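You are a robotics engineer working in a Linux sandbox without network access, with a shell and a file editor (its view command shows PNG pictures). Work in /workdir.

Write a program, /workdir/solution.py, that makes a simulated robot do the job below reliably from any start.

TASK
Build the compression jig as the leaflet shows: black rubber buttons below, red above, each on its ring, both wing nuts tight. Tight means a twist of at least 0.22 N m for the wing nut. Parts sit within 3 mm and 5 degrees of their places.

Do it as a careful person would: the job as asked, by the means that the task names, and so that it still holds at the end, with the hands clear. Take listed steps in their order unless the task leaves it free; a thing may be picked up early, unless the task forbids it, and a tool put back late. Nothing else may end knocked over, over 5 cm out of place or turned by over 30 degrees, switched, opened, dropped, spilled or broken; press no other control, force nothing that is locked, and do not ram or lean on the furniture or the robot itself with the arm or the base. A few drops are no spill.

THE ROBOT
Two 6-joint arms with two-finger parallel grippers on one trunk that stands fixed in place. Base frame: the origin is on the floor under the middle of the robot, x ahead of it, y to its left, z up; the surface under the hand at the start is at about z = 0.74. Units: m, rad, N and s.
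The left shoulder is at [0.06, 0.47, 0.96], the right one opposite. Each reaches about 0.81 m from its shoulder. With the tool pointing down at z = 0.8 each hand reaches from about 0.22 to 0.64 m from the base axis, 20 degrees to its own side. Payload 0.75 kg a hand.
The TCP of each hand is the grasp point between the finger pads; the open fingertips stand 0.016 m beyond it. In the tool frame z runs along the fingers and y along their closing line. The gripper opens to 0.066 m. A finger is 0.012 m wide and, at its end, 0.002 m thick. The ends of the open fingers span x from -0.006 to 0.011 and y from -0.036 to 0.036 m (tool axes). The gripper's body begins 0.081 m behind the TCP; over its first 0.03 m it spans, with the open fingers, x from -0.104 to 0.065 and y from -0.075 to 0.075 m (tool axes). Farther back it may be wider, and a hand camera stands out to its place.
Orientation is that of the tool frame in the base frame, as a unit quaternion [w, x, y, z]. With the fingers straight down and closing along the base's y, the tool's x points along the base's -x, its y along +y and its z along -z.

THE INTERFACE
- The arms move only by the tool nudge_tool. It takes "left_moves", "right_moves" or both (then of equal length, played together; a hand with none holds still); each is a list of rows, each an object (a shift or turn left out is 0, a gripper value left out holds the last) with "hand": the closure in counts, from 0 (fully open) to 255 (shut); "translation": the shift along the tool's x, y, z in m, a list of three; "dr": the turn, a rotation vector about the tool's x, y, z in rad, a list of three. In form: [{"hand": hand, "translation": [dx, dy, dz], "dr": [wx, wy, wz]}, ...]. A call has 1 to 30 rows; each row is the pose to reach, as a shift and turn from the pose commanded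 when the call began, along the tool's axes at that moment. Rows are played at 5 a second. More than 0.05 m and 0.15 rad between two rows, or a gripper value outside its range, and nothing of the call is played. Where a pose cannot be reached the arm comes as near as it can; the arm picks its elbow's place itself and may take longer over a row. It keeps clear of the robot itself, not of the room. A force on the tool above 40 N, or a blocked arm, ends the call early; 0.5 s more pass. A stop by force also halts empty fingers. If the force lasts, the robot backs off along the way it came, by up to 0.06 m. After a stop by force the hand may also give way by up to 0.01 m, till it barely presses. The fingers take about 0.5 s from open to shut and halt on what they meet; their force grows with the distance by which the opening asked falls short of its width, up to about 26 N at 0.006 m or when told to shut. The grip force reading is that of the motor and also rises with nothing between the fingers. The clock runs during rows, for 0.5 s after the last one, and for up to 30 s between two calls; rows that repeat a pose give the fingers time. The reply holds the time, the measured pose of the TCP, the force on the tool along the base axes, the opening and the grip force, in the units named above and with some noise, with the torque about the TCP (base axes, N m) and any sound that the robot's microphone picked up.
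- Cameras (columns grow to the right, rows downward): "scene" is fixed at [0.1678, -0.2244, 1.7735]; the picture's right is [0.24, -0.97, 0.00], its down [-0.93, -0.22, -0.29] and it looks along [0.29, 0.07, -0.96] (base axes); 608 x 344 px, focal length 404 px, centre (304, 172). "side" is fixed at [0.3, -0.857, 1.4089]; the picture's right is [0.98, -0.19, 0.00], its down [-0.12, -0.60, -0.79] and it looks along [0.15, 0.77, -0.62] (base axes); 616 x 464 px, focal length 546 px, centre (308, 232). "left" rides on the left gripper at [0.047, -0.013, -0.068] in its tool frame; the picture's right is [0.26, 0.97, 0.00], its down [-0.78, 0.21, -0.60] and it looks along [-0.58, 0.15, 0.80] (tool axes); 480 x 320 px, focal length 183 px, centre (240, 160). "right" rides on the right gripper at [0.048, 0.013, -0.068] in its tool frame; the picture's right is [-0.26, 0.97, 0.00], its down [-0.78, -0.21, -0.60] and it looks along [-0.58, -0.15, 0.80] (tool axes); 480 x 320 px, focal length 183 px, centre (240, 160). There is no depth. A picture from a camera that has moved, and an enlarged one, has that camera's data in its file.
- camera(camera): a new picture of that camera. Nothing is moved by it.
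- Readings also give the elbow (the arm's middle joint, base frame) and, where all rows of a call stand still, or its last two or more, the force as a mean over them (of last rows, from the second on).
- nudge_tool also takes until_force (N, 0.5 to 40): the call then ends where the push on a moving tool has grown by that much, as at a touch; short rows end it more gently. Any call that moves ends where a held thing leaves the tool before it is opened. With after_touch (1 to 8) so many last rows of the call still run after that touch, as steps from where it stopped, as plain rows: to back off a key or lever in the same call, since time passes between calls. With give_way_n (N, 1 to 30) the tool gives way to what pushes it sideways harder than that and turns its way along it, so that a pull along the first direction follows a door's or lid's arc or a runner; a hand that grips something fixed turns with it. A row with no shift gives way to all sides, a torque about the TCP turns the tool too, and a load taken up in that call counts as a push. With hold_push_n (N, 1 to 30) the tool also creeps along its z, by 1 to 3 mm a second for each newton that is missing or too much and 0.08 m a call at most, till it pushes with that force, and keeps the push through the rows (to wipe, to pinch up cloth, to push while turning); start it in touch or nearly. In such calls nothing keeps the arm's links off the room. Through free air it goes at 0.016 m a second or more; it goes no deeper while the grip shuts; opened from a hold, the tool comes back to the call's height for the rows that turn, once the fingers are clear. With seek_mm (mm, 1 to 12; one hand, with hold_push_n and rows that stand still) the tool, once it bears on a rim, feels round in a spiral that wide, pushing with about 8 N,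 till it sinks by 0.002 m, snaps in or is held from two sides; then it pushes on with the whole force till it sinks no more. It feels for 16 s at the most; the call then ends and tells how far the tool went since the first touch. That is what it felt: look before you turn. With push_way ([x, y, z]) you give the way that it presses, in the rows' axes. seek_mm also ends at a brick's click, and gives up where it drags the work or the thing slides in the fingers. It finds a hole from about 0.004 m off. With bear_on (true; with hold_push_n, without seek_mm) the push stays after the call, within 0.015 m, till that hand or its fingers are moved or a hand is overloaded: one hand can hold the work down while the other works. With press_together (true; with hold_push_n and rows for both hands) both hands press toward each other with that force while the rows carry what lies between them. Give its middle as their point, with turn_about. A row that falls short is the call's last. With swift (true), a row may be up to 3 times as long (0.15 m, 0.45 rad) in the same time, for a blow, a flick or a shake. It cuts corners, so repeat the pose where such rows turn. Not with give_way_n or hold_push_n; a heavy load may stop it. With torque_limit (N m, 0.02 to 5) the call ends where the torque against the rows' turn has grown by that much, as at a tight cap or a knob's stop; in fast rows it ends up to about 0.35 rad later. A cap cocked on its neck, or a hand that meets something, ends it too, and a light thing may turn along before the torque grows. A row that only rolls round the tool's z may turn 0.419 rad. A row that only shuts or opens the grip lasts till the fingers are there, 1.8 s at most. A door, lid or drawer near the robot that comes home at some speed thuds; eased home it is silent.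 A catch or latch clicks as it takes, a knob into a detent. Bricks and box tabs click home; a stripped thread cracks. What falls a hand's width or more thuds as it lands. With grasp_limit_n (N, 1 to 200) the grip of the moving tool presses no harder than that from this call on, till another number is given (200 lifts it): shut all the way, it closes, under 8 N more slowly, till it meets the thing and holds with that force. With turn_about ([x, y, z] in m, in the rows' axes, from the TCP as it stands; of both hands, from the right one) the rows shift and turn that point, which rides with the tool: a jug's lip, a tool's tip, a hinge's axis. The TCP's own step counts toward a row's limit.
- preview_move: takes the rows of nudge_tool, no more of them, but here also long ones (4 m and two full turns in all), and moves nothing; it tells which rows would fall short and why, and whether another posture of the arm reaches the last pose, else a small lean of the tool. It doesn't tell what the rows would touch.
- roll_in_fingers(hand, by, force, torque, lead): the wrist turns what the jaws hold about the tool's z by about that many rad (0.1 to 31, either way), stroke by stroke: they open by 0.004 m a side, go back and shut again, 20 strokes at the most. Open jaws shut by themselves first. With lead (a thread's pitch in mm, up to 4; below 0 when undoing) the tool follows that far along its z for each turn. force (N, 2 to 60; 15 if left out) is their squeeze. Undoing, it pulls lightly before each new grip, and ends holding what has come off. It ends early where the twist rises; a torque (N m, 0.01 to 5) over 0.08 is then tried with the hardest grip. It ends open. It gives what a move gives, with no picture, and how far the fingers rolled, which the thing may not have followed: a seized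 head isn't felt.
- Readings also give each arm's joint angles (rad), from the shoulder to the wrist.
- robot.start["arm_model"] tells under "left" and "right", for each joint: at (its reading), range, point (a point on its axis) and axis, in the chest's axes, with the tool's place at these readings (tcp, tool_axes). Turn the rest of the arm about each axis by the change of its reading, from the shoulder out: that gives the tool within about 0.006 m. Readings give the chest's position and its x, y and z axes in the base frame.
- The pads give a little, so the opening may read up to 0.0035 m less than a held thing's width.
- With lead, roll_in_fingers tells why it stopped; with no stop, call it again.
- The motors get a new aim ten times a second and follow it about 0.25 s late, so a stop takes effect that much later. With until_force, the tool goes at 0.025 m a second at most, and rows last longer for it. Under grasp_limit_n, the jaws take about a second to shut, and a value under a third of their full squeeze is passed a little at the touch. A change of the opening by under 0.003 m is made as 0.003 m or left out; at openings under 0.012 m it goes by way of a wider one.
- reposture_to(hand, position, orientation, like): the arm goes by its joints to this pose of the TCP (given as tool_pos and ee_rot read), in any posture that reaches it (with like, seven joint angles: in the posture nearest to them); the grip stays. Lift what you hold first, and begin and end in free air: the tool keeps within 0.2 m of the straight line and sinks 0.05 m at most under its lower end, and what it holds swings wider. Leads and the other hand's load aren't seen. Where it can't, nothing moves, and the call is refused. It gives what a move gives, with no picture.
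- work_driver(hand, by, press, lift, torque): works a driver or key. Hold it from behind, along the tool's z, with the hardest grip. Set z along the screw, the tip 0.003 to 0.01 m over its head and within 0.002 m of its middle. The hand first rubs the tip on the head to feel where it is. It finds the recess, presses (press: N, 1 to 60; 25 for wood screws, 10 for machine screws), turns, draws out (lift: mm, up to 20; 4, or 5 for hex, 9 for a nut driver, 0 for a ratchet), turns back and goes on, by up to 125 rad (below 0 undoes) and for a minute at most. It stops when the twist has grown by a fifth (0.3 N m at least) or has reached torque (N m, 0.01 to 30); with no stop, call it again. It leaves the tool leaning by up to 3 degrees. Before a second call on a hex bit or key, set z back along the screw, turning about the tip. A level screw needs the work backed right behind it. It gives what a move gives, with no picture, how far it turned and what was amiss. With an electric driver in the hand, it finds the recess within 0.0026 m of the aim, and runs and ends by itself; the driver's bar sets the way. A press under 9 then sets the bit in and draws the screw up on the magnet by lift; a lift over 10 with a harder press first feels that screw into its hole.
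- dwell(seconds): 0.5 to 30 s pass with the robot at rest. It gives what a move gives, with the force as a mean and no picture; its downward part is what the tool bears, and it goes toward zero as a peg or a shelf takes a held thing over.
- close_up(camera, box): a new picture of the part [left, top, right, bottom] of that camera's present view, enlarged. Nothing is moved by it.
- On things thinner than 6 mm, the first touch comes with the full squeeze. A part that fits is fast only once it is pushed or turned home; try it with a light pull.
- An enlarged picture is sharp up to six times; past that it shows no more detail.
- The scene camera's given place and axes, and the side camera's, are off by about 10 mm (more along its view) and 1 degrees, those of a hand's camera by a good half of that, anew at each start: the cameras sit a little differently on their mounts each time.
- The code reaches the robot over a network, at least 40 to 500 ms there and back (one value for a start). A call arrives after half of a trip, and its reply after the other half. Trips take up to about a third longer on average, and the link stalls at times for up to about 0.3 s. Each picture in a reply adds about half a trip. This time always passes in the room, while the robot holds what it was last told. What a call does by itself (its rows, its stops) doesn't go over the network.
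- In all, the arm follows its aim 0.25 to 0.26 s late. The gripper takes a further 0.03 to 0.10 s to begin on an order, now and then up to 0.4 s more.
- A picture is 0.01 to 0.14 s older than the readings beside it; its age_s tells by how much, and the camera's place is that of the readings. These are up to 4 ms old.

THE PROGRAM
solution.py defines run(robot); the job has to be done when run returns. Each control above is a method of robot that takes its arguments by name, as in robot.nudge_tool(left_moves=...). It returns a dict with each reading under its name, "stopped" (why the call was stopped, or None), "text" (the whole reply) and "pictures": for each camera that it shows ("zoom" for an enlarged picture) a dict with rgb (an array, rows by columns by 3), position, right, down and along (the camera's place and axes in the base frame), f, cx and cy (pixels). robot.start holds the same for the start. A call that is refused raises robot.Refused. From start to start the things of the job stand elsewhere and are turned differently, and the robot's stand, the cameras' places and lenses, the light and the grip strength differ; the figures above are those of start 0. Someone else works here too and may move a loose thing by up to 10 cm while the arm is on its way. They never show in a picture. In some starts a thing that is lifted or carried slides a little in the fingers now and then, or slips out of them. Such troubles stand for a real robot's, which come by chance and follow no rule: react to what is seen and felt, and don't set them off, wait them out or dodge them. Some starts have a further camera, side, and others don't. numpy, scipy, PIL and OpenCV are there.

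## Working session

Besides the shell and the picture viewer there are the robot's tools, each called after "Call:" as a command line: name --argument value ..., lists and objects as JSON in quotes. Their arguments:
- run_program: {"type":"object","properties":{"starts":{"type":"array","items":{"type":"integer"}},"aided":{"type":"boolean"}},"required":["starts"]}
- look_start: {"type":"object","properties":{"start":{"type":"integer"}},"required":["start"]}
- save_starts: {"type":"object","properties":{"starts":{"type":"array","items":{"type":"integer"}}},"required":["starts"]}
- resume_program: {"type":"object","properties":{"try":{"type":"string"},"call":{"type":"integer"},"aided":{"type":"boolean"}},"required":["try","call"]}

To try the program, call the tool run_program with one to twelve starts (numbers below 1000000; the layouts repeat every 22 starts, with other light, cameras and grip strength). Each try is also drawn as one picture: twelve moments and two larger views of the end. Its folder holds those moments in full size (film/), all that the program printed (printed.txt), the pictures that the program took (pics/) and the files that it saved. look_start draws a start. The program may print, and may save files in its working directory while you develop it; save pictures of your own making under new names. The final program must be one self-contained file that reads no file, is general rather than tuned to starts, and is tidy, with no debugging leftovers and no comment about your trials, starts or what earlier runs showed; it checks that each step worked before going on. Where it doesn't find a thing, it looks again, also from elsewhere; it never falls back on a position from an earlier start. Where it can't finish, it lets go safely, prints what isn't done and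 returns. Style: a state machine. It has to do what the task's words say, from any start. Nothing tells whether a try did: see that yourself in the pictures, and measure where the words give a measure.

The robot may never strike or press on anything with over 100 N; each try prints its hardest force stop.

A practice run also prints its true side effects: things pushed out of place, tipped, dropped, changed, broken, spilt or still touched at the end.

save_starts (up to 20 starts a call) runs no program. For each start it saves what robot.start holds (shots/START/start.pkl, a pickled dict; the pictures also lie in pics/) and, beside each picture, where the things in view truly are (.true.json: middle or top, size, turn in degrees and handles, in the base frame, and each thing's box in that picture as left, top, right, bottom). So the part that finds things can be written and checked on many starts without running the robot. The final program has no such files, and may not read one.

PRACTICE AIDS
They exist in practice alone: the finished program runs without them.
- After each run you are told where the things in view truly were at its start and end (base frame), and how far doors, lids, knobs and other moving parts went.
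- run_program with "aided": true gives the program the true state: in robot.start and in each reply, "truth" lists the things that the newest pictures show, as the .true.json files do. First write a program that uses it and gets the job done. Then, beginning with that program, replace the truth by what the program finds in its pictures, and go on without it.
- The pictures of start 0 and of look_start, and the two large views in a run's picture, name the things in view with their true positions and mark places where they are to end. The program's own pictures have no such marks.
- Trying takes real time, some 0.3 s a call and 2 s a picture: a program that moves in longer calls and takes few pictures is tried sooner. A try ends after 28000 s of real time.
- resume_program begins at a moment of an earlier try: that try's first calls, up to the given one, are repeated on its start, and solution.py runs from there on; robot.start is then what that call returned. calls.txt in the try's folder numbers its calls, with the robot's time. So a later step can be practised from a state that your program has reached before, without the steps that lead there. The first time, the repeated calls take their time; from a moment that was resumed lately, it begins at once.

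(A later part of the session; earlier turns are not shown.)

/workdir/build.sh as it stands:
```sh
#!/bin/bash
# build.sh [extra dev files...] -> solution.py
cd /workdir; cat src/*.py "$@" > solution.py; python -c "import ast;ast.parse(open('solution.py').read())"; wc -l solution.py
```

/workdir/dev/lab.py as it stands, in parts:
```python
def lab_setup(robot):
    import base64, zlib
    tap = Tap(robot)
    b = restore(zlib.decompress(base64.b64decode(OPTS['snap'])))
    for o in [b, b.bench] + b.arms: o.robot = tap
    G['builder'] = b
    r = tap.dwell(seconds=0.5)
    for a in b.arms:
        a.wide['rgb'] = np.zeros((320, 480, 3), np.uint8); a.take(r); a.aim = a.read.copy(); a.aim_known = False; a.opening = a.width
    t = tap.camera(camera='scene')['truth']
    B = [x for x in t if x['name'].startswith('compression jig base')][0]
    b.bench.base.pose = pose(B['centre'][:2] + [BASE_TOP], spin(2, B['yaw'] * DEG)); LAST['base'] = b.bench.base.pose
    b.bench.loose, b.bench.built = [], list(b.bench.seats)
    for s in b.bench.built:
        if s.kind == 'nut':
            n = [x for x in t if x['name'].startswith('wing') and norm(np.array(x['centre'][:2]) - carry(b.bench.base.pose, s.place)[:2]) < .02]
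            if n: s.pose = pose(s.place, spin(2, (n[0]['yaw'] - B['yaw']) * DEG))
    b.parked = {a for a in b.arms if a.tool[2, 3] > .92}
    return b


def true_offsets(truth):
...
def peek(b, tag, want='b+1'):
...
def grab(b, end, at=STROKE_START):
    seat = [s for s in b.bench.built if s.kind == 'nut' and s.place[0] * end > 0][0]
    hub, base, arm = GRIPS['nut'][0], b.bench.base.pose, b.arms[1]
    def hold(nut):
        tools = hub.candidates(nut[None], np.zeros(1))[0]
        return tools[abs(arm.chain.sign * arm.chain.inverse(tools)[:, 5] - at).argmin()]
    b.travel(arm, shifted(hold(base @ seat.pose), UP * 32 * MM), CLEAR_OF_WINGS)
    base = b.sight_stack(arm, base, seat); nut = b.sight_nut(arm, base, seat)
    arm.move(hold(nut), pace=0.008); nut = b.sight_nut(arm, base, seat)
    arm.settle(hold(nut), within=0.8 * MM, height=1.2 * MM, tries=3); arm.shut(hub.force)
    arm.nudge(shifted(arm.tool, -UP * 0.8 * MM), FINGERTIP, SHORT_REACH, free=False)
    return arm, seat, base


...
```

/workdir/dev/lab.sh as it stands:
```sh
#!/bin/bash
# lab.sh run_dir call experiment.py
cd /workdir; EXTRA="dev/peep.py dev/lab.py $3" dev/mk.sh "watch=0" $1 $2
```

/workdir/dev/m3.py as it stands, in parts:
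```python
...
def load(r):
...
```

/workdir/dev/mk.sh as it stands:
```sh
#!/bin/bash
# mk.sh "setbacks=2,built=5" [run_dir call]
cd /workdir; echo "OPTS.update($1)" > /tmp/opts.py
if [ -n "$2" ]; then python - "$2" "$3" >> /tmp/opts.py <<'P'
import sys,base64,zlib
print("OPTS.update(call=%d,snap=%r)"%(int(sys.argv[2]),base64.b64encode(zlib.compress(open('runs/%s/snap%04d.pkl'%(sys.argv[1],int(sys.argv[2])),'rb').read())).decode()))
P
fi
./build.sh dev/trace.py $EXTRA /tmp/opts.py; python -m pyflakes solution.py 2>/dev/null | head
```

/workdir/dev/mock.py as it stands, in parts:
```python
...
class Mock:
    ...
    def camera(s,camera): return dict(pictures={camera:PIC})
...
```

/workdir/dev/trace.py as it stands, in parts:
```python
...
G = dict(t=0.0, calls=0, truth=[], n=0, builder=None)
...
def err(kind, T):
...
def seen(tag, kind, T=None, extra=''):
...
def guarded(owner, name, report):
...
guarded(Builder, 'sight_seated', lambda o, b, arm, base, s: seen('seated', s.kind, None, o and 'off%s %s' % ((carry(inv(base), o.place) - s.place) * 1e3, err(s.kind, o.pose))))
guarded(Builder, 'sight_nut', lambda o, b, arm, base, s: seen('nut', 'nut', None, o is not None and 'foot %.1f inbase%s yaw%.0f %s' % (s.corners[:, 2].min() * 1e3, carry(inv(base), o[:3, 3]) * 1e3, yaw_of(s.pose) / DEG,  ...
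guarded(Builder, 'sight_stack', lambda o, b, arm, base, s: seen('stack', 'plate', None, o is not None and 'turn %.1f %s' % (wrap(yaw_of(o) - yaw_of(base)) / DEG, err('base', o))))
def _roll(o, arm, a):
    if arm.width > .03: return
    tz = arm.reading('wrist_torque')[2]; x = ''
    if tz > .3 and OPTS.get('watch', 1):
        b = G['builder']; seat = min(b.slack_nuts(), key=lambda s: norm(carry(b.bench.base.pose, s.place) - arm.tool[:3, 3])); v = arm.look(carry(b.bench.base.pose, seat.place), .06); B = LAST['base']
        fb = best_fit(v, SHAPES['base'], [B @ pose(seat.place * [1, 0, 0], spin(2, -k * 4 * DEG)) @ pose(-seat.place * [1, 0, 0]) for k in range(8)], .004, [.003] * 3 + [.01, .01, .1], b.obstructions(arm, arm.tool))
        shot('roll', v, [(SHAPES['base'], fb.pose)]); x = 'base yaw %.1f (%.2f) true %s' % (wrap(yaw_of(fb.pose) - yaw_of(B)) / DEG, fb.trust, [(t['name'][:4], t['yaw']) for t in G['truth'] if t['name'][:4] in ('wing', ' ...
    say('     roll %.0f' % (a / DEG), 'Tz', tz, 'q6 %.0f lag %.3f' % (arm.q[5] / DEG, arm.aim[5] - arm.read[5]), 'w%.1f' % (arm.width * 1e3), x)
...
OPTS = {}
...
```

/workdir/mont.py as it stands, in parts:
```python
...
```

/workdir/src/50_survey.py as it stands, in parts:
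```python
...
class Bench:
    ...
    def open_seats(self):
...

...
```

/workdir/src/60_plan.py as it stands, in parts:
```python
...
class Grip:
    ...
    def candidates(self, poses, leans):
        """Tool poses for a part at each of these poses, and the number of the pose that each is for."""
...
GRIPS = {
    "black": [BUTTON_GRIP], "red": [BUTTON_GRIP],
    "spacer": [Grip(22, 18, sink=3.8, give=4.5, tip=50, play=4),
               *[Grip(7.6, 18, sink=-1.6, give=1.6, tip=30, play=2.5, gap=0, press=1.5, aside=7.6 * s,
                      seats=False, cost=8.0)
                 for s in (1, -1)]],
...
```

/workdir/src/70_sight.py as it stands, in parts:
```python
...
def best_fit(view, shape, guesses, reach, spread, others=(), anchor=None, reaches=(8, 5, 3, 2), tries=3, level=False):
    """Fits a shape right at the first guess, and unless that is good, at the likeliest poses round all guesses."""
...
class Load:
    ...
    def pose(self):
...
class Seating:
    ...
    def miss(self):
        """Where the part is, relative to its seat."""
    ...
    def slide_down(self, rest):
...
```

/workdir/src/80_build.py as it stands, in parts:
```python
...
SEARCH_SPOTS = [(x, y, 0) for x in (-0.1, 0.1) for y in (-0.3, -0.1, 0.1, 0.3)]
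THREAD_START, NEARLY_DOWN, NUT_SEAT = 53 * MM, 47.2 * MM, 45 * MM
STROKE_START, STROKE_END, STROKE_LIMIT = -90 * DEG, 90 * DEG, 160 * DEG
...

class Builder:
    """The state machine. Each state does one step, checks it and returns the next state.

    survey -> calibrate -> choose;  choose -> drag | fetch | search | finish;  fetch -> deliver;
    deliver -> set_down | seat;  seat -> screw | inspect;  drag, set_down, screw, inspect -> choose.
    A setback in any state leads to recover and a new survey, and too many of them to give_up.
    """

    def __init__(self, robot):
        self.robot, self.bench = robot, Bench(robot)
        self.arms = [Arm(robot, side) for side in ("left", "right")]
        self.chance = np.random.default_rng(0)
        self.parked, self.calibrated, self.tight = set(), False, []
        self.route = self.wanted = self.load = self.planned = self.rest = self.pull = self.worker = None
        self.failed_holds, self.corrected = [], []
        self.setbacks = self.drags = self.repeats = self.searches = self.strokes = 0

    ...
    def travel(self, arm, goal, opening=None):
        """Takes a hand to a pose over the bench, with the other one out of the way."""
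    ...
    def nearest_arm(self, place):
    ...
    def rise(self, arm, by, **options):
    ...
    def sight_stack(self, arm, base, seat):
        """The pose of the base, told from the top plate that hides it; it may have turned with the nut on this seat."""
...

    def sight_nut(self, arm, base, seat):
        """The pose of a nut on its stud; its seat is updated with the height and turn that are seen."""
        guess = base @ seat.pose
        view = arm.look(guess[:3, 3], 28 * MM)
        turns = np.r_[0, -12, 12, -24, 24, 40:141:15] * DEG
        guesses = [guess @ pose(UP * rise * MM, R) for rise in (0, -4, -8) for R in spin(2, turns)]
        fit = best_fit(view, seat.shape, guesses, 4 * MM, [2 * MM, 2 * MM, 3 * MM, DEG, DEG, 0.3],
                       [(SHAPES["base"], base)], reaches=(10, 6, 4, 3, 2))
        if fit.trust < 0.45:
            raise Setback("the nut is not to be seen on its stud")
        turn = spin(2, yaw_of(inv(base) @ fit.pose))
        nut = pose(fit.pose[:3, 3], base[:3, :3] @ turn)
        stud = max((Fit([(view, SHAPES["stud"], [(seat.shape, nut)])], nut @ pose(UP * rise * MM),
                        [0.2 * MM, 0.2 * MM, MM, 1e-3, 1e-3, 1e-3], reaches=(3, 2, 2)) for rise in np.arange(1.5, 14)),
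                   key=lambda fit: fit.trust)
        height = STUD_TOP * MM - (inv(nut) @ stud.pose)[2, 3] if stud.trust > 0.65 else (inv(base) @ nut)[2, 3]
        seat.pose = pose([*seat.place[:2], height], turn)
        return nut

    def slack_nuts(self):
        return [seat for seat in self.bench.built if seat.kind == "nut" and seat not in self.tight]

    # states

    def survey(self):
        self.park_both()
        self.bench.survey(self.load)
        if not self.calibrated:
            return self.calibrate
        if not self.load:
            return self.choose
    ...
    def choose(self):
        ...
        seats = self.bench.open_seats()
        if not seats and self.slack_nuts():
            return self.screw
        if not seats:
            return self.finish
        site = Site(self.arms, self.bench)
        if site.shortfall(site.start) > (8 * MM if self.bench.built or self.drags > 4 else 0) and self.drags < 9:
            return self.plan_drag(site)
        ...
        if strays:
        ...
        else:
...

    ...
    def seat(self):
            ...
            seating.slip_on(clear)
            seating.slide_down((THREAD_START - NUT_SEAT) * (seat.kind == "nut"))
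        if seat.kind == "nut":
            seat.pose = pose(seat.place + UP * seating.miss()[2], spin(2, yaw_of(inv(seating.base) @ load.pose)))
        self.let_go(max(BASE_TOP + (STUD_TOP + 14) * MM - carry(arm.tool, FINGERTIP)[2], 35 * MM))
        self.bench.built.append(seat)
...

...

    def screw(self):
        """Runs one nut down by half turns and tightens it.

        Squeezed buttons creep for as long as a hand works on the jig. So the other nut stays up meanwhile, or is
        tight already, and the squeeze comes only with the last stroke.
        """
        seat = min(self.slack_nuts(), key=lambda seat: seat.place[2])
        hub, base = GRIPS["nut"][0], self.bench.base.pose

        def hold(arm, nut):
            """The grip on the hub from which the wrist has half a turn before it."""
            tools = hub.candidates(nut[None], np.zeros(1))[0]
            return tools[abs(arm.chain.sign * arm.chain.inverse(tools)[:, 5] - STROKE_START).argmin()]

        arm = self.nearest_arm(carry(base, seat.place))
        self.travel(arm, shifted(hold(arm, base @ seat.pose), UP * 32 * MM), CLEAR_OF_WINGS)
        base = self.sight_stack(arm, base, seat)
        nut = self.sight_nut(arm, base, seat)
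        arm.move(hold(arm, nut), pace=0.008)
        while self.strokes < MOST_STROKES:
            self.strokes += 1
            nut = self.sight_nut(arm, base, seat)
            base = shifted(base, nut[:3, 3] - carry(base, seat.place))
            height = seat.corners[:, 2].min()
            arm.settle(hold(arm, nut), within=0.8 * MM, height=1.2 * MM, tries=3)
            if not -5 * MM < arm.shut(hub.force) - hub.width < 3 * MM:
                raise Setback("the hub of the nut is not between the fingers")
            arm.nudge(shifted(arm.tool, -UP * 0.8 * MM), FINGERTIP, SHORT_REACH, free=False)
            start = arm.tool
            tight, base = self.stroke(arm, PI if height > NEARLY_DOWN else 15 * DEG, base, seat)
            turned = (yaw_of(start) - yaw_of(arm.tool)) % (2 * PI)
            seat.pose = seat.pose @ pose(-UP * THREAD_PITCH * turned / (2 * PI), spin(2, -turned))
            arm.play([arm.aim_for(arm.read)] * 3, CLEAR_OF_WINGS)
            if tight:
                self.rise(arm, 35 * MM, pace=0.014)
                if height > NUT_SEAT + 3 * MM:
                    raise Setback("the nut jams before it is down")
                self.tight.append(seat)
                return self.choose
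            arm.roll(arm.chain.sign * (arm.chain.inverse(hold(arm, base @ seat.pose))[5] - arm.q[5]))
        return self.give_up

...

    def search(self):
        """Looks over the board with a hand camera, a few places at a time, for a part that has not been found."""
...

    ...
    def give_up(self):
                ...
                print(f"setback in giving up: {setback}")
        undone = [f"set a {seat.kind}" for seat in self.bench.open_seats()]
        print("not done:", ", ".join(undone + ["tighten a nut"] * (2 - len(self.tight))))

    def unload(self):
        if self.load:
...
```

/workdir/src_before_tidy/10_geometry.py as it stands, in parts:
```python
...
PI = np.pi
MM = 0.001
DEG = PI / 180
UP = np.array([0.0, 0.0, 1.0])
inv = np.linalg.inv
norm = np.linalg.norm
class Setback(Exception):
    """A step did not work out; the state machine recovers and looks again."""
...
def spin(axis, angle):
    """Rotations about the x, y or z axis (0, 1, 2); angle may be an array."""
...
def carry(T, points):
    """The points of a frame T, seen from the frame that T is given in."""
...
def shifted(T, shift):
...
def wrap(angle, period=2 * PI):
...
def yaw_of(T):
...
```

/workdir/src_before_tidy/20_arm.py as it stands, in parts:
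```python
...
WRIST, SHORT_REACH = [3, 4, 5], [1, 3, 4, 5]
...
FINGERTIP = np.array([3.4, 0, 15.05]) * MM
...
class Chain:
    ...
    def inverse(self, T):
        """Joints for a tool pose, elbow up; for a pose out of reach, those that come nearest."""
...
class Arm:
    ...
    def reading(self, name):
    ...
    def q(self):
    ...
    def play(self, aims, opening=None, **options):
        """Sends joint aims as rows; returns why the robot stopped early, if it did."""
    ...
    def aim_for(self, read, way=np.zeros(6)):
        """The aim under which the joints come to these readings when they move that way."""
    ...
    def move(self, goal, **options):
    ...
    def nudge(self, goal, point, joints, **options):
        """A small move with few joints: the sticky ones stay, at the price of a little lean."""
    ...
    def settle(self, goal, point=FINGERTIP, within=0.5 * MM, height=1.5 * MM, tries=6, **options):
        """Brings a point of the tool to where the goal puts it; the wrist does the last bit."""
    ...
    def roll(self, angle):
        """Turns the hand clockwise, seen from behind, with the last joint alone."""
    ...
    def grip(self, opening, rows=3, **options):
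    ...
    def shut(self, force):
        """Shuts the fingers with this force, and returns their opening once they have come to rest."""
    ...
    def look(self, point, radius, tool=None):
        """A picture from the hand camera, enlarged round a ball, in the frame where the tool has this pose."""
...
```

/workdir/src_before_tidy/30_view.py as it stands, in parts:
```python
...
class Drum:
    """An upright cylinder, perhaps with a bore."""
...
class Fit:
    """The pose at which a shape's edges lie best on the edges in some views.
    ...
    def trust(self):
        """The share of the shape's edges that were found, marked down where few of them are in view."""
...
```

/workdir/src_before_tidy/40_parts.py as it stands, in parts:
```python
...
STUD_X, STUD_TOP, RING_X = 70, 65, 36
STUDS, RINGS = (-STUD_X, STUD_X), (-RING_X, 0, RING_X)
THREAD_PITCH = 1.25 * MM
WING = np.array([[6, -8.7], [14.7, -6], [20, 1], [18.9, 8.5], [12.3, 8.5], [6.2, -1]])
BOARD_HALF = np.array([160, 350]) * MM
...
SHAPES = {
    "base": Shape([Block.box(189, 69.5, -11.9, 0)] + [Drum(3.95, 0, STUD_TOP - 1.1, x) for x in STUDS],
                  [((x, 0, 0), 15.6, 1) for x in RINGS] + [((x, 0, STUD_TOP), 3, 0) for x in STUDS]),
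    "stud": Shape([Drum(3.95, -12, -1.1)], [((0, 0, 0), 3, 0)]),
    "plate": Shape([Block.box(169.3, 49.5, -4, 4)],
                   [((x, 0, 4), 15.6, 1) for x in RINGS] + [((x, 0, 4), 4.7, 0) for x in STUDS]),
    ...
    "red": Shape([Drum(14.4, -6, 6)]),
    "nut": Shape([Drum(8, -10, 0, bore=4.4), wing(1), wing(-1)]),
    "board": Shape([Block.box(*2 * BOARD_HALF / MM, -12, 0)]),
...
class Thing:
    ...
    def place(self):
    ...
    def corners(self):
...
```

View /workdir/runs/042_start131/film.png

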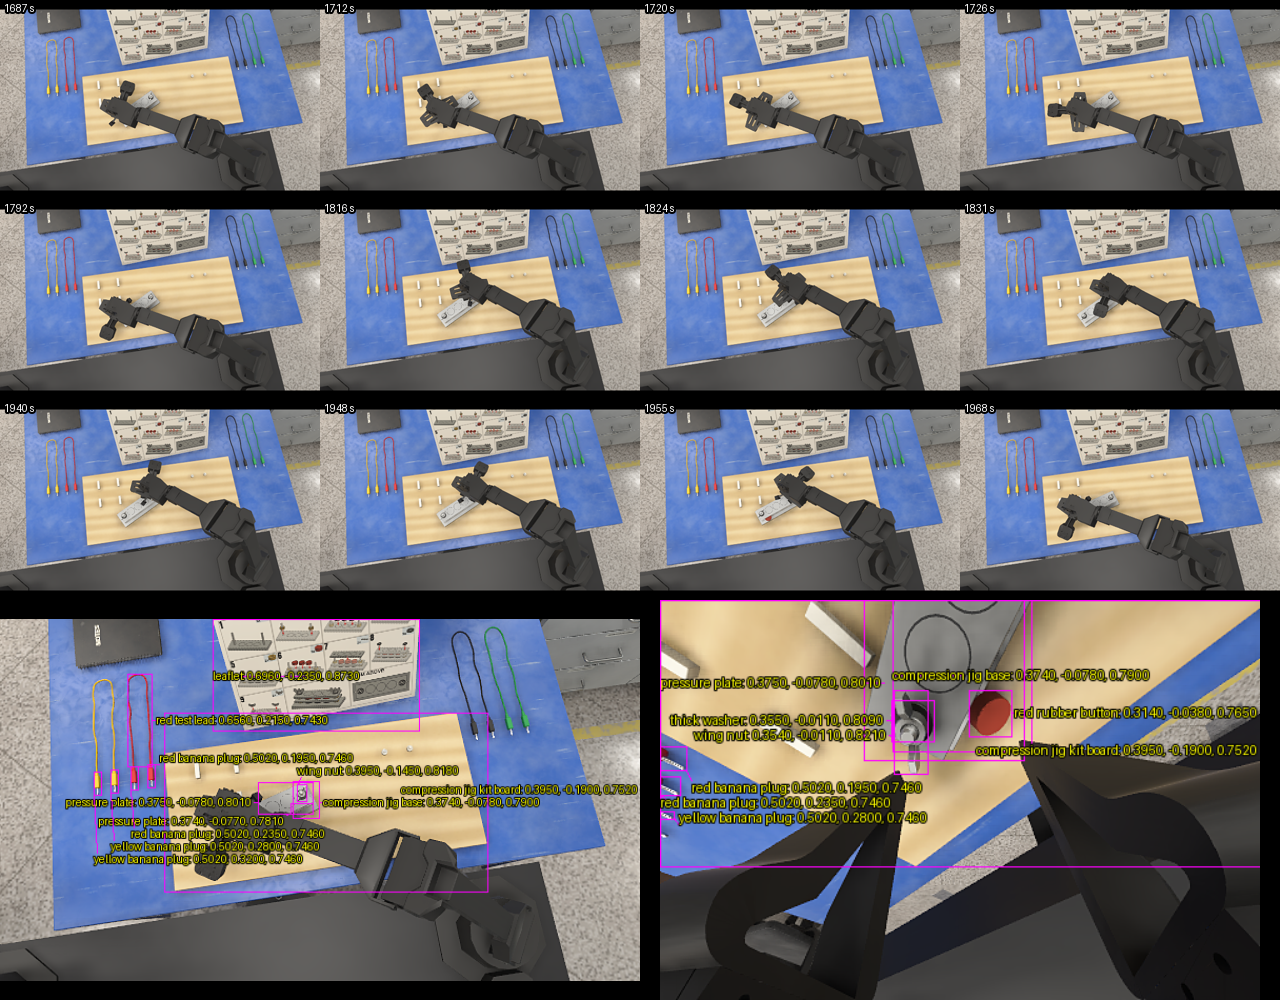

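```bash
cd /workdir && ./build.sh > /dev/null; cat > dev/nuth.py <<'EOF'
import sys,pickle,glob,re,numpy as np
for run in sys.argv[1:]:
  for d in sorted(glob.glob('runs/'+run)):
    try: V={v[0]:v for v in pickle.load(open(d+'/views.pkl','rb'))}
    except Exception: continue
    L=open(d+'/trace.txt').read().split('\n')
    seq={1:[],-1:[]}; first=False
    for l in L:
        if 'SCREW' in l: first=True
        m=re.search(r'#(\d+) +nut nut trust(\S+) foot (\S+) inbase\[ *(\S+) .*?\] yaw(\S+)',l)
        if m:
            c=int(m[1]); e=int(np.sign(float(m[4]))); z=np.nan
            v=V.get(c)
            if v:
                n=[x for x in v[6] if x['name'].startswith('wing') and np.linalg.norm(np.array(x['centre'][:2])-v[5][0][:2,3])<.02]
                if n: z=n[0]['centre'][2]*1e3-764-9.25
            seq[e].append((c,first,float(m[3]),float(m[5]),z,float(m[2]))); first=False
    for e,s in seq.items():
        if len(s)<8: continue
        a=np.array(s); dy=(-np.diff(a[:,3])+25)%360-25; drop=np.r_[0,np.cumsum(dy)]/360*1.25
        h0=a[:,2]+drop; close=a[:,1]==0; t0=a[:,4]+drop; ok=np.isfinite(t0)
        tr=(np.nanmax(t0[3:]-.5)+np.nanmin(t0[3:]+.5))/2 if ok[3:].any() else np.nan
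        print(d[5:],'%+d n%d close med %.2f sd %.2f far %.2f true %.2f (w%.2f) bias %.2f end %.2f'%(e,close.sum(),np.median(h0[close]),h0[close].std(),np.median(h0[~close]),tr,np.nanmin(t0[3:]+.5)-np.nanmax(t0[3:]-.5) if ok[3:].any() else 0,np.median(h0[close])-tr,np.median(h0[close])-drop[-1]), ' '.join('%.1f'%x for x in (h0[close]-np.median(h0[close]))))
EOF
python dev/nuth.py '027*' '029*' 2>&1 | cut -c1-190
```

```text
027_start12 +1 n13 close med 52.90 sd 0.26 far 52.40 true nan (w0.00) bias nan end 45.69 -0.5 -0.2 0.0 0.0 0.1 -0.7 -0.0 0.1 -0.4 0.1 0.2 -0.2 0.0
027_start12 -1 n15 close med 53.63 sd 0.30 far 52.82 true 53.21 (w0.13) bias 0.43 end 45.41 -0.3 -0.5 -0.3 -0.4 0.1 0.1 -0.1 0.7 0.0 0.0 -0.0 0.4 -0.2 0.3 0.3
027_start13 +1 n14 close med 53.43 sd 0.22 far 53.01 true 53.28 (w0.07) bias 0.15 end 45.66 -0.4 0.0 -0.3 0.2 -0.0 0.1 0.4 0.3 -0.2 0.1 0.0 -0.1 -0.2 -0.3
027_start13 -1 n14 close med 52.80 sd 0.32 far 52.25 true nan (w0.00) bias nan end 45.40 -0.8 -0.3 0.1 -0.2 -0.1 0.0 -0.2 -0.0 -0.2 0.1 0.3 0.1 0.3 0.6
027_start14 +1 n15 close med 53.61 sd 0.26 far 53.19 true nan (w0.00) bias nan end 45.24 -0.4 -0.3 -0.3 0.0 -0.1 -0.1 0.2 0.0 -0.2 0.4 0.2 0.3 -0.1 0.3 0.5
027_start14 -1 n13 close med 52.67 sd 0.18 far 52.25 true 52.46 (w0.12) bias 0.21 end 45.21 -0.5 -0.1 0.1 0.1 -0.0 0.0 0.0 -0.0 -0.1 0.0 0.0 -0.1 0.4
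027_start16 +1 n14 close med 53.51 sd 0.39 far 53.11 true 53.30 (w0.12) bias 0.21 end 45.79 -0.3 -0.1 -0.4 0.2 -0.0 0.1 -0.1 0.0 0.1 0.1 -0.9 -1.1 0.2 0.1
027_start16 -1 n16 close med 52.97 sd 1.55 far 53.92 true nan (w0.00) bias nan end 42.84 -0.5 -0.2 0.0 -0.1 -0.0 -0.1 0.1 -0.1 0.1 -0.0 0.2 0.1 -5.4 1.4 0.5 2.7
027_start17 +1 n16 close med 54.26 sd 0.49 far 53.84 true nan (w0.00) bias nan end 45.06 -1.5 -0.3 -1.0 -0.4 -0.1 0.1 0.2 0.1 -0.3 0.2 0.3 0.2 0.4 -0.4 0.3 -0.1
027_start17 -1 n13 close med 52.65 sd 0.24 far 52.25 true 52.39 (w0.05) bias 0.25 end 45.53 0.4 -0.0 0.2 0.0 0.4 -0.2 -0.1 0.1 0.3 0.0 -0.3 -0.4 -0.3
027_start3 +1 n13 close med 52.61 sd 0.23 far 52.04 true nan (w0.00) bias nan end 45.19 -0.2 0.2 -0.3 0.1 0.2 0.0 -0.2 0.3 0.0 0.3 -0.5 -0.2 -0.2
027_start3 -1 n15 close med 53.59 sd 0.17 far 53.20 true 53.35 (w0.08) bias 0.24 end 45.53 -0.3 -0.2 -0.4 -0.2 0.2 -0.1 -0.1 0.0 0.0 0.1 -0.0 0.0 0.0 0.1 0.3
027_start7 +1 n13 close med 52.63 sd 0.12 far 52.27 true 52.40 (w0.13) bias 0.24 end 45.07 0.1 0.0 -0.1 -0.0 0.2 0.2 -0.1 -0.0 0.2 0.1 0.0 -0.2 -0.2
027_start7 -1 n15 close med 53.67 sd 0.33 far 53.43 true nan (w0.00) bias nan end 45.41 -1.0 -0.4 -0.5 -0.1 -0.0 0.2 0.0 0.2 0.1 -0.1 0.0 0.0 0.3 0.3 0.3
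027_start9 +1 n16 close med 54.53 sd 0.40 far 54.09 true 54.10 (w0.11) bias 0.43 end 45.38 -1.4 -0.7 0.1 -0.2 -0.2 0.1 0.1 0.0 -0.1 0.1 -0.0 -0.1 0.0 -0.2 0.1 0.4
027_start9 -1 n14 close med 52.54 sd 0.26 far 52.65 true nan (w0.00) bias nan end 45.20 0.2 -0.2 0.3 0.0 -0.1 -0.0 -0.0 -0.1 0.0 0.1 -0.2 0.1 -0.8 0.2
029_start26 +1 n14 close med 53.42 sd 0.23 far 52.98 true nan (w0.00) bias nan end 45.27 -0.4 -0.3 0.1 -0.0 0.1 0.1 0.1 -0.1 -0.2 -0.0 -0.0 0.0 0.3 0.5
029_start26 -1 n14 close med 52.77 sd 0.34 far 52.33 true 52.36 (w0.12) bias 0.41 end 45.49 -0.9 -0.6 -0.3 -0.1 0.1 0.0 -0.0 0.2 0.0 -0.3 0.1 -0.1 0.4 0.4
```

```bash
cd /workdir && python - <<'EOF'
p='src/80_build.py'; s=open(p).read()
a=s.index('    def screw(self):'); b=s.index('    def search(self):')
s=s[:a]+'''    def screw(self):
        """Turns a nut by half turns: the first one down to its washer, the second one tight, then the first one tight.

        Squeezed buttons creep while a hand works on the jig, the more so between plates that are not level.
        In this order the plates stay level and the squeeze comes only with the last two strokes.
        """
        thread = min(self.threads.values(), key=lambda thread: thread.stage)
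        floor = NUT_TOUCH if all(other.stage == UP_THE_STUD for other in self.threads.values()) else -np.inf
        seat, hub, base = thread.seat, GRIPS["nut"][0], self.bench.base.pose

        def hold(arm, nut):
            """The grip on the hub from which the wrist has the most way before it."""
            tools = hub.candidates(nut[None], np.zeros(1))[0]
            return tools[((arm.chain.sign * arm.chain.inverse(tools)[:, 5] + WRIST_LIMIT) % (2 * PI)).argmin()]

        arm = self.nearest_arm(carry(base, seat.place))
        self.travel(arm, shifted(hold(arm, base @ seat.pose), UP * 32 * MM), CLEAR_OF_WINGS)
        base = self.sight_stack(arm, base, seat)
        nut, _ = self.sight_nut(arm, base, thread)
        while self.strokes < MOST_STROKES:
            self.strokes += 1
            arm.roll(arm.chain.sign * (arm.chain.inverse(hold(arm, nut))[5] - arm.q[5]))
            if norm(arm.miss(hold(arm, nut), FINGERTIP)[:3]) > 10 * MM:
                arm.move(hold(arm, nut), pace=0.008)
            nut, height = self.sight_nut(arm, base, thread)
            thread.gauge(height)
            base = shifted(base, nut[:3, 3] - carry(base, seat.place))
            arm.settle(hold(arm, nut), within=0.8 * MM, height=1.2 * MM, tries=3)
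            if not -5 * MM < arm.shut(hub.force) - hub.width < 3 * MM:
                raise Setback("the hub of the nut is not between the fingers")
            low = min(height, thread.height) < NEARLY_DOWN
            if not low:
                arm.nudge(shifted(arm.tool, -UP * 0.8 * MM), FINGERTIP, SHORT_REACH, free=False)
            tight, base = self.stroke(arm, base, thread, 18 * DEG if low else PI, floor)
            arm.play([arm.aim_for(arm.read)] * 3, CLEAR_OF_WINGS)
            if tight or thread.turn_to(floor) < 3 * DEG:
                self.rise(arm, 35 * MM, pace=0.014)
                if thread.height > NUT_SEAT + 3 * MM:
                    raise Setback("the nut jams before it is down")
                thread.stage = TIGHT if tight else DOWN_THE_STUD
                return self.choose
            nut = base @ seat.pose
        return self.give_up

    def stroke(self, arm, base, thread, step, floor):
        """Turns the held nut step by step, no lower than the floor; while it resists, up to the wrist's limit.

        Returns whether it has come tight, and the pose of the base, which turns along under too much twist.
        """
        twists, heading, slip = [0.0] * 3, yaw_of(base), 0.0
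        while True:
            end = WRIST_LIMIT if max(twists[-3:]) > FREE_TWIST else STROKE_END
            room = min(end - arm.chain.sign * arm.q[5], thread.turn_to(floor))
            if room < 3 * DEG:
                return False, base
            angle = min(room, 6 * DEG if slip > 5 * DEG or max(twists) > TIGHT_TWIST else step)
            arm.roll(angle)
            thread.turn(angle)
            twists.append(arm.reading("wrist_torque")[2] - np.median(arm.free_twists))
            if max(twists[-3:]) <= FREE_TWIST:
                arm.free_twists.append(arm.reading("wrist_torque")[2])
                continue
            if sorted(twists)[-2] > (TIGHT_TWIST if slip < 15 * DEG else LEAST_TWIST):
                return True, base
            base = self.sight_stack(arm, base, thread.seat)
            slip = wrap(heading - yaw_of(base))
            if slip > 30 * DEG:
                raise Setback("the base turns before the nut is tight")

'''+s[b:]
a=s.index('    def sight_nut(self'); b=s.index('    # states')
s=s[:a]+'''    def sight_nut(self, arm, base, thread):
        """The pose of a nut on its stud, and how high its underside is, told from the stud that stands out of it."""
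        seat = thread.seat
        guess = base @ seat.pose
        view = arm.look(guess[:3, 3], 28 * MM)
        turns = np.r_[0, -12, 12, -24, 24, 40:141:15] * DEG
        guesses = [guess @ pose(UP * rise * MM, R) for rise in (0, -4, -8) for R in spin(2, turns)]
        fit = best_fit(view, seat.shape, guesses, 4 * MM, [2 * MM, 2 * MM, 3 * MM, DEG, DEG, 0.3],
                       [(SHAPES["base"], base)], reaches=(10, 6, 4, 3, 2))
        if fit.trust < 0.45:
            raise Setback("the nut is not to be seen on its stud")
        thread.face(yaw_of(inv(base) @ fit.pose))
        nut = pose(fit.pose[:3, 3], base[:3, :3] @ seat.pose[:3, :3])
        stud = max((Fit([(view, SHAPES["stud"], [(seat.shape, nut)])], nut @ pose(UP * rise * MM),
                        [0.2 * MM, 0.2 * MM, MM, 1e-3, 1e-3, 1e-3], reaches=(3, 2, 2)) for rise in np.arange(1.5, 14)),
                   key=lambda fit: fit.trust)
        top = STUD_TOP * MM - (inv(nut) @ stud.pose)[2, 3] if stud.trust > 0.65 else (inv(base) @ nut)[2, 3]
        return nut, top - HUB_HEIGHT * MM

'''+s[b:]
s=s.replace('''        if not seats and self.slack_nuts():
            return self.screw
        if not seats:
            return self.finish
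''','''        if not seats:
            return self.screw if any(thread.stage != TIGHT for thread in self.threads.values()) else self.finish
''')
s=s.replace('''            seating.slide_down((THREAD_START - NUT_SEAT) * (seat.kind == "nut"))
        if seat.kind == "nut":
            seat.pose = pose(seat.place + UP * seating.miss()[2], spin(2, yaw_of(inv(seating.base) @ load.pose)))
''','''            seating.slide_down((THREAD_START - seat.corners[:, 2].min()) * (seat.kind == "nut"))
        if seat.kind == "nut":
            self.threads[seat] = Thread(seat, inv(seating.base) @ load.pose)
''')
s=s.replace('self.parked, self.calibrated, self.tight = set(), False, []','self.parked, self.calibrated, self.threads = set(), False, {}')
s=s.replace('''        undone = [f"set a {seat.kind}" for seat in self.bench.open_seats()]
        print("not done:", ", ".join(undone + ["tighten a nut"] * (2 - len(self.tight))))
''','''        undone = [f"set a {seat.kind}" for seat in self.bench.open_seats()]
        tight = sum(thread.stage == TIGHT for thread in self.threads.values())
        print("not done:", ", ".join(undone + ["tighten a nut"] * (len(STUDS) - tight)))
''')
a=s.index('THREAD_START, NEARLY_DOWN'); b=s.index('class Builder:')
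s=s[:a]+'''THREAD_START, NEARLY_DOWN, NUT_TOUCH, NUT_SEAT = 53 * MM, 47.2 * MM, 45.55 * MM, 45 * MM
CLEAR_OF_WINGS, STROKE_END, WRIST_LIMIT, MOST_STROKES = 52 * MM, 50 * DEG, 155 * DEG, 70
FREE_TWIST, LEAST_TWIST, TIGHT_TWIST = 0.12, 0.30, 0.40
UP_THE_STUD, DOWN_THE_STUD, TIGHT = range(3)


class Thread:
    """Follows a nut down its stud. Its turns are counted, so that many sightings together give its height."""

    LEAD = THREAD_PITCH / (2 * PI)

    def __init__(self, seat, nut):
        self.seat, self.angle, self.stage, self.gauged = seat, yaw_of(nut), UP_THE_STUD, []
        self.gauge(nut[2, 3] - HUB_HEIGHT * MM)

    @property
    def height(self):
        return np.median(self.gauged[-9:]) + self.LEAD * self.angle

    def turn_to(self, height):
        return (self.height - height) / self.LEAD

    def turn(self, by):
        self.angle -= by
        self.seat.pose = pose([*self.seat.place[:2], self.height + HUB_HEIGHT * MM], spin(2, self.angle))

    def face(self, yaw):
        """Takes in the turn that is seen; a nut lags behind the fingers rather than leads them."""
        self.turn(PI / 4 - (yaw - self.angle + PI / 4) % PI)

    def gauge(self, height):
        self.gauged.append(height - self.LEAD * self.angle)
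        self.turn(0)


'''+s[b:]
open(p,'w').write(s)
p='src/40_parts.py'; s=open(p).read()
s=s.replace('THREAD_PITCH = 1.25 * MM\n','THREAD_PITCH, HUB_HEIGHT = 1.25 * MM, 10\n').replace('Drum(8, -10, 0, bore=4.4)','Drum(8, -HUB_HEIGHT, 0, bore=4.4)')
open(p,'w').write(s)
EOF
grep -n "def candidates" -A28 src/60_plan.py; grep -n '"nut":' -B1 -A6 src/60_plan.py
```

```text
67:    def candidates(self, poses, leans):
68-        """Tool poses for a part at each of these poses, and the number of the pose that each is for."""
69-        if self.closing is None:
70-            axes = poses[:, :3, 2]
71-            downhill = np.where(lean_of(poses) > self.slant / 2, np.arctan2(axes[:, 1], axes[:, 0]), 0)
72-            yaws = downhill[:, None] + np.arange(24) * 15 * DEG
73-            fitting = abs(spin(2, yaws)[..., 1] @ axes[:, :, None])[..., 0] < np.sin(self.slant)
74-        else:
75-            axes = poses[:, :3, :3] @ self.closing
76-            yaws = np.arctan2(axes[:, 1], axes[:, 0])[:, None] + [PI / 2, -PI / 2]
77-            fitting = np.repeat(abs(axes[:, 2:]) < np.sin(self.slant), 2, axis=1)
78-        leans = leans[abs(leans) > 27 * DEG] if self.aside else leans
79-        which = np.repeat(np.nonzero(fitting)[0], len(leans))
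80-        leans, yaws = (grid.ravel() for grid in np.meshgrid(leans, yaws[fitting]))
81-        R = spin(2, yaws) @ self.bank @ spin(1, leans) @ DOWN
82-        along = self.middle - self.corner * np.clip(np.sin(leans) / 0.45, -1, 1)
83-        contact = np.stack(np.broadcast_arrays(along, self.aside, FINGERTIP[2]), -1)
84-        corner_drop = 5 * MM * abs(np.sin(leans)) + (along - FINGERTIP[0]) * np.sin(leans)
85-        places = carry(poses[which], self.at[None])[:, 0] - (R @ contact[..., None])[..., 0]
86-        allowed = (poses[which, :3, :3] @ self.shun * R[..., 2]).sum(1) < 0.2
87-        return pose(places + UP * (corner_drop - self.sink)[:, None], R)[allowed], which[allowed]
88-
89-    def rightings(self, shape):
90-        """For each pitch in the fingers: its angle, the cost, and the tool's pose relative to the upright part.
91-
92-        The part is tilted, just enough for the hand to clear the board, and drops upright when it is let go.
93-        """
94-        helds = inv(self.candidates(pose(R=LYING[None]), LEANS)[0]) @ pose(R=LYING)
95-        tilts = np.arange(0, 36, 3) * DEG
138-    "plate": [Grip(50, 200, sink=6.5, give=4, tip=0, closing=(0, 1, 0), two_faced=False)],
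139:    "nut": [Grip(16, 15, sink=2, give=1.5, tip=10, closing=(0, 1, 0), at=(0, 0, -5), middle=0.8, play=6,
140-                 two_faced=False),
141-            Grip(40, 6, sink=8.5, give=5, tip=5, closing=(1, 0, 0), at=(0, 0, 2), slant=22, gap=-0.5, press=3,
142-                 two_faced=False, seats=False, rights=True, cost=4.0),
143-            *[Grip(11.5, 15, sink=6, give=5, tip=5, closing=(0.82, 0, -0.57 * s), at=(15 * s, 0, 3),
144-                   shun=(0.57 * s, 0, 0.82), slant=23, play=3.5, press=1.7, corner=2.5,
145-                   two_faced=False, seats=False, rights=True)
--
247-            spots.append(free[apart.argmax()])
248:        turns = {"nut": [*headings(30), *headings(30) @ LYING], "plate": headings(30, 180)}
249-        poses = np.array([laid(self.kind, R, spot * MM + Relief.CORNER, BOARD_TOP)
250-                          for spot in spots for R in turns.get(self.kind, [np.eye(3)])]).reshape(-1, 4, 4)
251-        if self.kind == "plate":
252-            rim = BOARD_RIM.outline(UP, 40 * MM)[:, [1, 0, 2]] * [0.09, 0.03, 0] / [*BOARD_HALF[::-1], 1]
253-            poses = poses[(abs(relief.under(carry(poses, rim), coarse=True) - BOARD_TOP) < MM).all(1)]
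254-        return poses
```

```bash
cd /workdir && python - <<'EOF'
p='src/80_build.py'; s=open(p).read()
def rep(a,b):
    global s
    assert s.count(a)==1,(a,s.count(a)); s=s.replace(a,b)
rep('''        def hold(arm, nut):
            """The grip on the hub from which the wrist has the most way before it."""
            tools = hub.candidates(nut[None], np.zeros(1))[0]
            return tools[((arm.chain.sign * arm.chain.inverse(tools)[:, 5] + WRIST_LIMIT) % (2 * PI)).argmin()]

        arm = self.nearest_arm(carry(base, seat.place))
        self.travel(arm, shifted(hold(arm, base @ seat.pose), UP * 32 * MM), CLEAR_OF_WINGS)
        base = self.sight_stack(arm, base, seat)
        nut, _ = self.sight_nut(arm, base, thread)
        while self.strokes < MOST_STROKES:
            self.strokes += 1
            arm.roll(arm.chain.sign * (arm.chain.inverse(hold(arm, nut))[5] - arm.q[5]))
            if norm(arm.miss(hold(arm, nut), FINGERTIP)[:3]) > 10 * MM:
                arm.move(hold(arm, nut), pace=0.008)
            nut, height = self.sight_nut(arm, base, thread)
''','''        arm = self.nearest_arm(carry(base, seat.place))

        def wrist(tool):
            return arm.chain.sign * arm.chain.inverse(tool)[..., 5]

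        def hold(nut, near=None):
            """The grip on the hub with the wrist nearest to an angle, or to where it is."""
            tools = hub.candidates(nut[None], np.zeros(1))[0]
            return tools[abs(wrist(tools) - (wrist(arm.tool) if near is None else near)).argmin()]

        self.travel(arm, shifted(hold(base @ seat.pose, PI / 2 - WRIST_LIMIT), UP * 32 * MM), CLEAR_OF_WINGS)
        base = self.sight_stack(arm, base, seat)
        arm.move(hold(self.sight_nut(arm, base, thread)[0]), pace=0.008)
        while self.strokes < MOST_STROKES:
            self.strokes += 1
            nut, height = self.sight_nut(arm, base, thread)
''')
s=s.replace('''-np.inf
        seat, hub, base = thread.seat, GRIPS["nut"][0], self.bench.base.pose

        arm =''','''-np.inf
        seat, hub, base = thread.seat, GRIPS["nut"][0], self.bench.base.pose
        arm =''')
rep('arm.settle(hold(arm, nut), within','arm.settle(hold(nut), within')
rep('''            nut = base @ seat.pose
        return self.give_up''','''            arm.roll(wrist(hold(base @ seat.pose, PI / 2 - WRIST_LIMIT)) - wrist(arm.tool))
        return self.give_up''')
rep('''            if sorted(twists)[-2] > (TIGHT_TWIST if slip < 15 * DEG else LEAST_TWIST):
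                return True, base
            base = self.sight_stack(arm, base, thread.seat)
            slip = wrap(heading - yaw_of(base))
''','''            base = self.sight_stack(arm, base, thread.seat)
            slip = wrap(heading - yaw_of(base))
            if sorted(twists)[-2] > (TIGHT_TWIST if slip < 15 * DEG else LEAST_TWIST):
                return True, base
''')
open(p,'w').write(s)
p='dev/trace.py'; s=open(p).read()
a=s.index("guarded(Builder, 'sight_nut'"); b=s.index("guarded(Builder, 'sight_stack'")
s=s[:a]+'''guarded(Builder, 'sight_nut', lambda o, b, arm, base, t: seen('nut', 'nut', None, o is not None and 'foot %.1f inbase%s yaw%.0f h%.2f %s' % (o[1] * 1e3, carry(inv(base), o[0][:3, 3]) * 1e3, yaw_of(t.seat.pose) / DEG, t.height * 1e3, err('nut', o[0]))))
'''+s[b:]
s=s.replace("OPTS.get('watch', 1)","OPTS.get('watch', 0)")
open(p,'w').write(s)
p='dev/lab.py'; s=open(p).read()
s=s.replace("    b.parked = {","    b.threads = {s: Thread(s, shifted(s.pose, UP * OPTS.get('up', 0) * MM)) for s in b.bench.built if s.kind == 'nut'}\n    b.parked = {")
open(p,'w').write(s)
EOF
cat > /tmp/exp.py <<'EOF'
OPTS['up'] = 8


def show(b, tag):
    t = b.robot.camera(camera='scene')['truth']
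    print('%4.0f' % G['t'], tag, ' '.join('%s[%.1f,%.1f]' % (k, *v) for k, v in sorted(true_offsets(t).items())), [(x['centre'][2], x['yaw']) for x in t if x['name'][:4] == 'wing'], [round(t.height * 1e3, 2) for t in b.threads.values()])


def experiment(b):
    show(b, 'start'); state = b.choose
    while state:
        try: state = state()
        except Setback as e:
            print('setback', e); b.setbacks += 1
            if b.setbacks > 3: return
            for a in b.arms:
                if a not in b.parked: a.grip(CLEAR_OF_WINGS); b.rise(a, 35 * MM)
            state = b.choose
        if state == b.choose: show(b, 'step')
    b.parked = {b.arms[0], b.arms[1]}
    peek(b, 'end', 'r-1')
EOF
dev/lab.sh 040_start125 52 /tmp/exp.py; sed -n '/def screw/,/def search/p' src/80_build.py
```

```text
2718 solution.py
    def screw(self):
        """Turns a nut by half turns: the first one down to its washer, the second one tight, then the first one tight.

        Squeezed buttons creep while a hand works on the jig, the more so between plates that are not level.
        In this order the plates stay level and the squeeze comes only with the last two strokes.
        """
        thread = min(self.threads.values(), key=lambda thread: thread.stage)
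        floor = NUT_TOUCH if all(other.stage == UP_THE_STUD for other in self.threads.values()) else -np.inf
        seat, hub, base = thread.seat, GRIPS["nut"][0], self.bench.base.pose
        arm = self.nearest_arm(carry(base, seat.place))

        def wrist(tool):
            return arm.chain.sign * arm.chain.inverse(tool)[..., 5]

        def hold(nut, near=None):
            """The grip on the hub with the wrist nearest to an angle, or to where it is."""
            tools = hub.candidates(nut[None], np.zeros(1))[0]
            return tools[abs(wrist(tools) - (wrist(arm.tool) if near is None else near)).argmin()]

        self.travel(arm, shifted(hold(base @ seat.pose, PI / 2 - WRIST_LIMIT), UP * 32 * MM), CLEAR_OF_WINGS)
        base = self.sight_stack(arm, base, seat)
        arm.move(hold(self.sight_nut(arm, base, thread)[0]), pace=0.008)
        while self.strokes < MOST_STROKES:
            self.strokes += 1
            nut, height = self.sight_nut(arm, base, thread)
            thread.gauge(height)
            base = shifted(base, nut[:3, 3] - carry(base, seat.place))
            arm.settle(hold(nut), within=0.8 * MM, height=1.2 * MM, tries=3)
            if not -5 * MM < arm.shut(hub.force) - hub.width < 3 * MM:
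                raise Setback("the hub of the nut is not between the fingers")
            low = min(height, thread.height) < NEARLY_DOWN
            if not low:
                arm.nudge(shifted(arm.tool, -UP * 0.8 * MM), FINGERTIP, SHORT_REACH, free=False)
            tight, base = self.stroke(arm, base, thread, 18 * DEG if low else PI, floor)
            arm.play([arm.aim_for(arm.read)] * 3, CLEAR_OF_WINGS)
            if tight or thread.turn_to(floor) < 3 * DEG:
                self.rise(arm, 35 * MM, pace=0.014)
                if thread.height > NUT_SEAT + 3 * MM:
                    raise Setback("the nut jams before it is down")
                thread.stage = TIGHT if tight else DOWN_THE_STUD
                return self.choose
            arm.roll(wrist(hold(base @ seat.pose, PI / 2 - WRIST_LIMIT)) - wrist(arm.tool))
        return self.give_up

    def stroke(self, arm, base, thread, step, floor):
        """Turns the held nut step by step, no lower than the floor; while it resists, up to the wrist's limit.

        Returns whether it has come tight, and the pose of the base, which turns along under too much twist.
        """
        twists, heading, slip = [0.0] * 3, yaw_of(base), 0.0
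        while True:
            end = WRIST_LIMIT if max(twists[-3:]) > FREE_TWIST else STROKE_END
            room = min(end - arm.chain.sign * arm.q[5], thread.turn_to(floor))
            if room < 3 * DEG:
                return False, base
            angle = min(room, 6 * DEG if slip > 5 * DEG or max(twists) > TIGHT_TWIST else step)
            arm.roll(angle)
            thread.turn(angle)
            twists.append(arm.reading("wrist_torque")[2] - np.median(arm.free_twists))
            if max(twists[-3:]) <= FREE_TWIST:
                arm.free_twists.append(arm.reading("wrist_torque")[2])
                continue
            base = self.sight_stack(arm, base, thread.seat)
            slip = wrap(heading - yaw_of(base))
            if sorted(twists)[-2] > (TIGHT_TWIST if slip < 15 * DEG else LEAST_TWIST):
                return True, base
            if slip > 30 * DEG:
                raise Setback("the base turns before the nut is tight")

    def search(self):
```

Call:
resume_program --try "032_start125" --call 780 --aided true

```text
start 125: the program crashed; ended at 1255 s after 0 calls; force stops 22, the hardest at 47 N; side effects: none; picture: runs/043_start125/film.png
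truly, at the start (base frame, m): compression jig base middle [0.531, -0.178, 0.79], turned -177.0 degrees; brass spacer middle [0.52, -0.076, 0.757], turned -56.0 degrees; brass spacer middle [0.354, 0.125, 0.757], turned -149.0 degrees; black rubber button middle [0.461, -0.046, 0.758], turned 77.0 degrees; black rubber button middle [0.369, -0.424, 0.758], turned 78.0 degrees; black rubber button middle [0.342, -0.364, 0.758], turned 23.0 degrees; pressure plate middle [0.515, 0.14, 0.766], turned -90.0 degrees; brass spacer middle [0.387, 0.226, 0.757], turned 127.0 degrees; brass spacer middle [0.445, 0.12, 0.757], turned -97.0 degrees; red rubber button middle [0.445, -0.106, 0.758], turned -26.0 degrees; red rubber button middle [0.343, -0.298, 0.758], turned 24.0 degrees; red rubber button middle [0.662, -0.323, 0.754], turned -17.0 degrees; pressure plate middle [0.6, 0.14, 0.766], turned -90.0 degrees; thick washer middle [0.58, -0.25, 0.762], turned -90.0 degrees; thick washer middle [0.58, -0.31, 0.762], turned -90.0 degrees; wing nut middle [0.48, -0.38, 0.76], turned -145.0 degrees
truly, at the end (base frame, m): compression jig base middle [0.382, -0.064, 0.79], turned 147.0 degrees; brass spacer middle [0.442, -0.102, 0.769], turned -46.0 degrees; brass spacer middle [0.324, -0.027, 0.789], turned -148.0 degrees; black rubber button middle [0.412, -0.084, 0.77], turned 17.0 degrees; black rubber button middle [0.352, -0.045, 0.77], turned 48.0 degrees; black rubber button middle [0.382, -0.064, 0.77], turned 23.0 degrees; pressure plate middle [0.382, -0.064, 0.78], turned -32.0 degrees; brass spacer middle [0.324, -0.027, 0.769], turned 111.0 degrees; brass spacer middle [0.442, -0.102, 0.789], turned -25.0 degrees; red rubber button middle [0.352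, -0.044, 0.791], turned -42.0 degrees; red rubber button middle [0.382, -0.061, 0.791], turned 24.0 degrees; red rubber button middle [0.415, -0.08, 0.791], turned 123.0 degrees; pressure plate middle [0.383, -0.065, 0.801], turned -32.0 degrees; thick washer middle [0.442, -0.102, 0.807], turned -98.0 degrees; thick washer middle [0.324, -0.027, 0.807], turned -52.0 degrees; wing nut middle [0.323, -0.027, 0.826], turned 13.0 degrees
Traceback (most recent call last):
  File "solution.py", line 2675, in <module>
    def grab(b, end, at=STROKE_START):
                        ^^^^^^^^^^^^
NameError: name 'STROKE_START' is not defined
```

```bash
cd /workdir && sed -i 's/at=STROKE_START/at=-PI \/ 2/' dev/lab.py && ls runs/032_start125/pics/*.png | wc -l && python - <<'EOF'
import json,glob,numpy as np
F=sorted(glob.glob('runs/032_start125/pics/*.json'))
for f in F:
    n=int(f.split('/')[-1][:3]) if f.split('/')[-1][3]=='_' else int(f.split('/')[-1][:4])
    if 395<n<600:
        j=json.load(open(f)); p=j.get('position')
        if p and p[2]<1.2: print(n, np.round(np.array(p)*1e3).astype(int).tolist(), round(j['f']),end=' | ')
EOF
```

```text
319
400 [298, -285, 871] 604 | 402 [281, -68, 902] 610 | 403 [281, -68, 902] 233 | 406 [340, -50, 871] 610 | 411 [341, -50, 868] 610 | 415 [248, -42, 954] 342 | 416 [248, -42, 954] 1010 | 417 [248, -43, 954] 1010 | 419 [316, -20, 912] 592 | 425 [308, -29, 901] 606 | 427 [290, -58, 931] 628 | 428 [290, -58, 931] 255 | 431 [314, -21, 875] 628 | 433 [315, -20, 870] 628 | 438 [258, -34, 954] 327 | 439 [258, -34, 954] 1010 | 440 [258, -34, 954] 998 | 442 [598, -309, 865] 552 | 448 [603, -304, 850] 598 | 450 [505, -240, 836] 602 | 451 [505, -240, 836] 327 | 454 [464, -156, 806] 598 | 457 [462, -156, 801] 592 | 463 [462, -157, 802] 594 |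 467 [509, -237, 858] 322 | 468 [509, -237, 858] 1010 | 469 [509, -237, 858] 998 | 470 [509, -237, 858] 1010 | 472 [390, -110, 916] 602 | 480 [392, -111, 904] 614 | 482 [368, -147, 903] 623 | 483 [368, -147, 903] 213 | 486 [390, -115, 874] 623 | 488 [391, -114, 868] 619 | 493 [399, -173, 926] 279 | 494 [399, -173, 926] 1010 | 495 [399, -173, 926] 993 | 497 [421, -131, 915] 606 | 503 [420, -129, 904] 614 | 505 [366, -146, 933] 619 | 506 [366, -146, 933] 246 | 509 [421, -134, 873] 619 | 512 [422, -133, 868] 619 | 516 [398, -171, 924] 274 | 517 [398, -171, 924] 998 | 518 [398, -171, 924] 1010 | 519 [398, -171, 924] 915 | 523 [613, 146, 899] 202 | 533 [611, 139, 882] 183 | 536 [397, -118, 942] 183 | 537 [397, -118, 942] 224 | 560 [395, -118, 946] 183 | 561 [395, -118, 946] 230 | 590 [428, -9, 971] 183 | 591 [428, -9, 971] 299 | 594 [401, -53, 928] 183 | 596 [401, -55, 914] 183 | 598 [401, -56, 896] 183 | 
```

```bash
cd /workdir && P=runs/032_start125/pics; python mont.py 4 0.5 $P/416_zoom.png $P/417_zoom.png $P/438_zoom.png $P/451_zoom.png $P/467_zoom.png $P/468_zoom.png $P/469_zoom.png $P/470_zoom.png $P/537_zoom.png $P/591_zoom.png $P/596_zoom.png $P/598_zoom.png
```

```text
(no output)
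```

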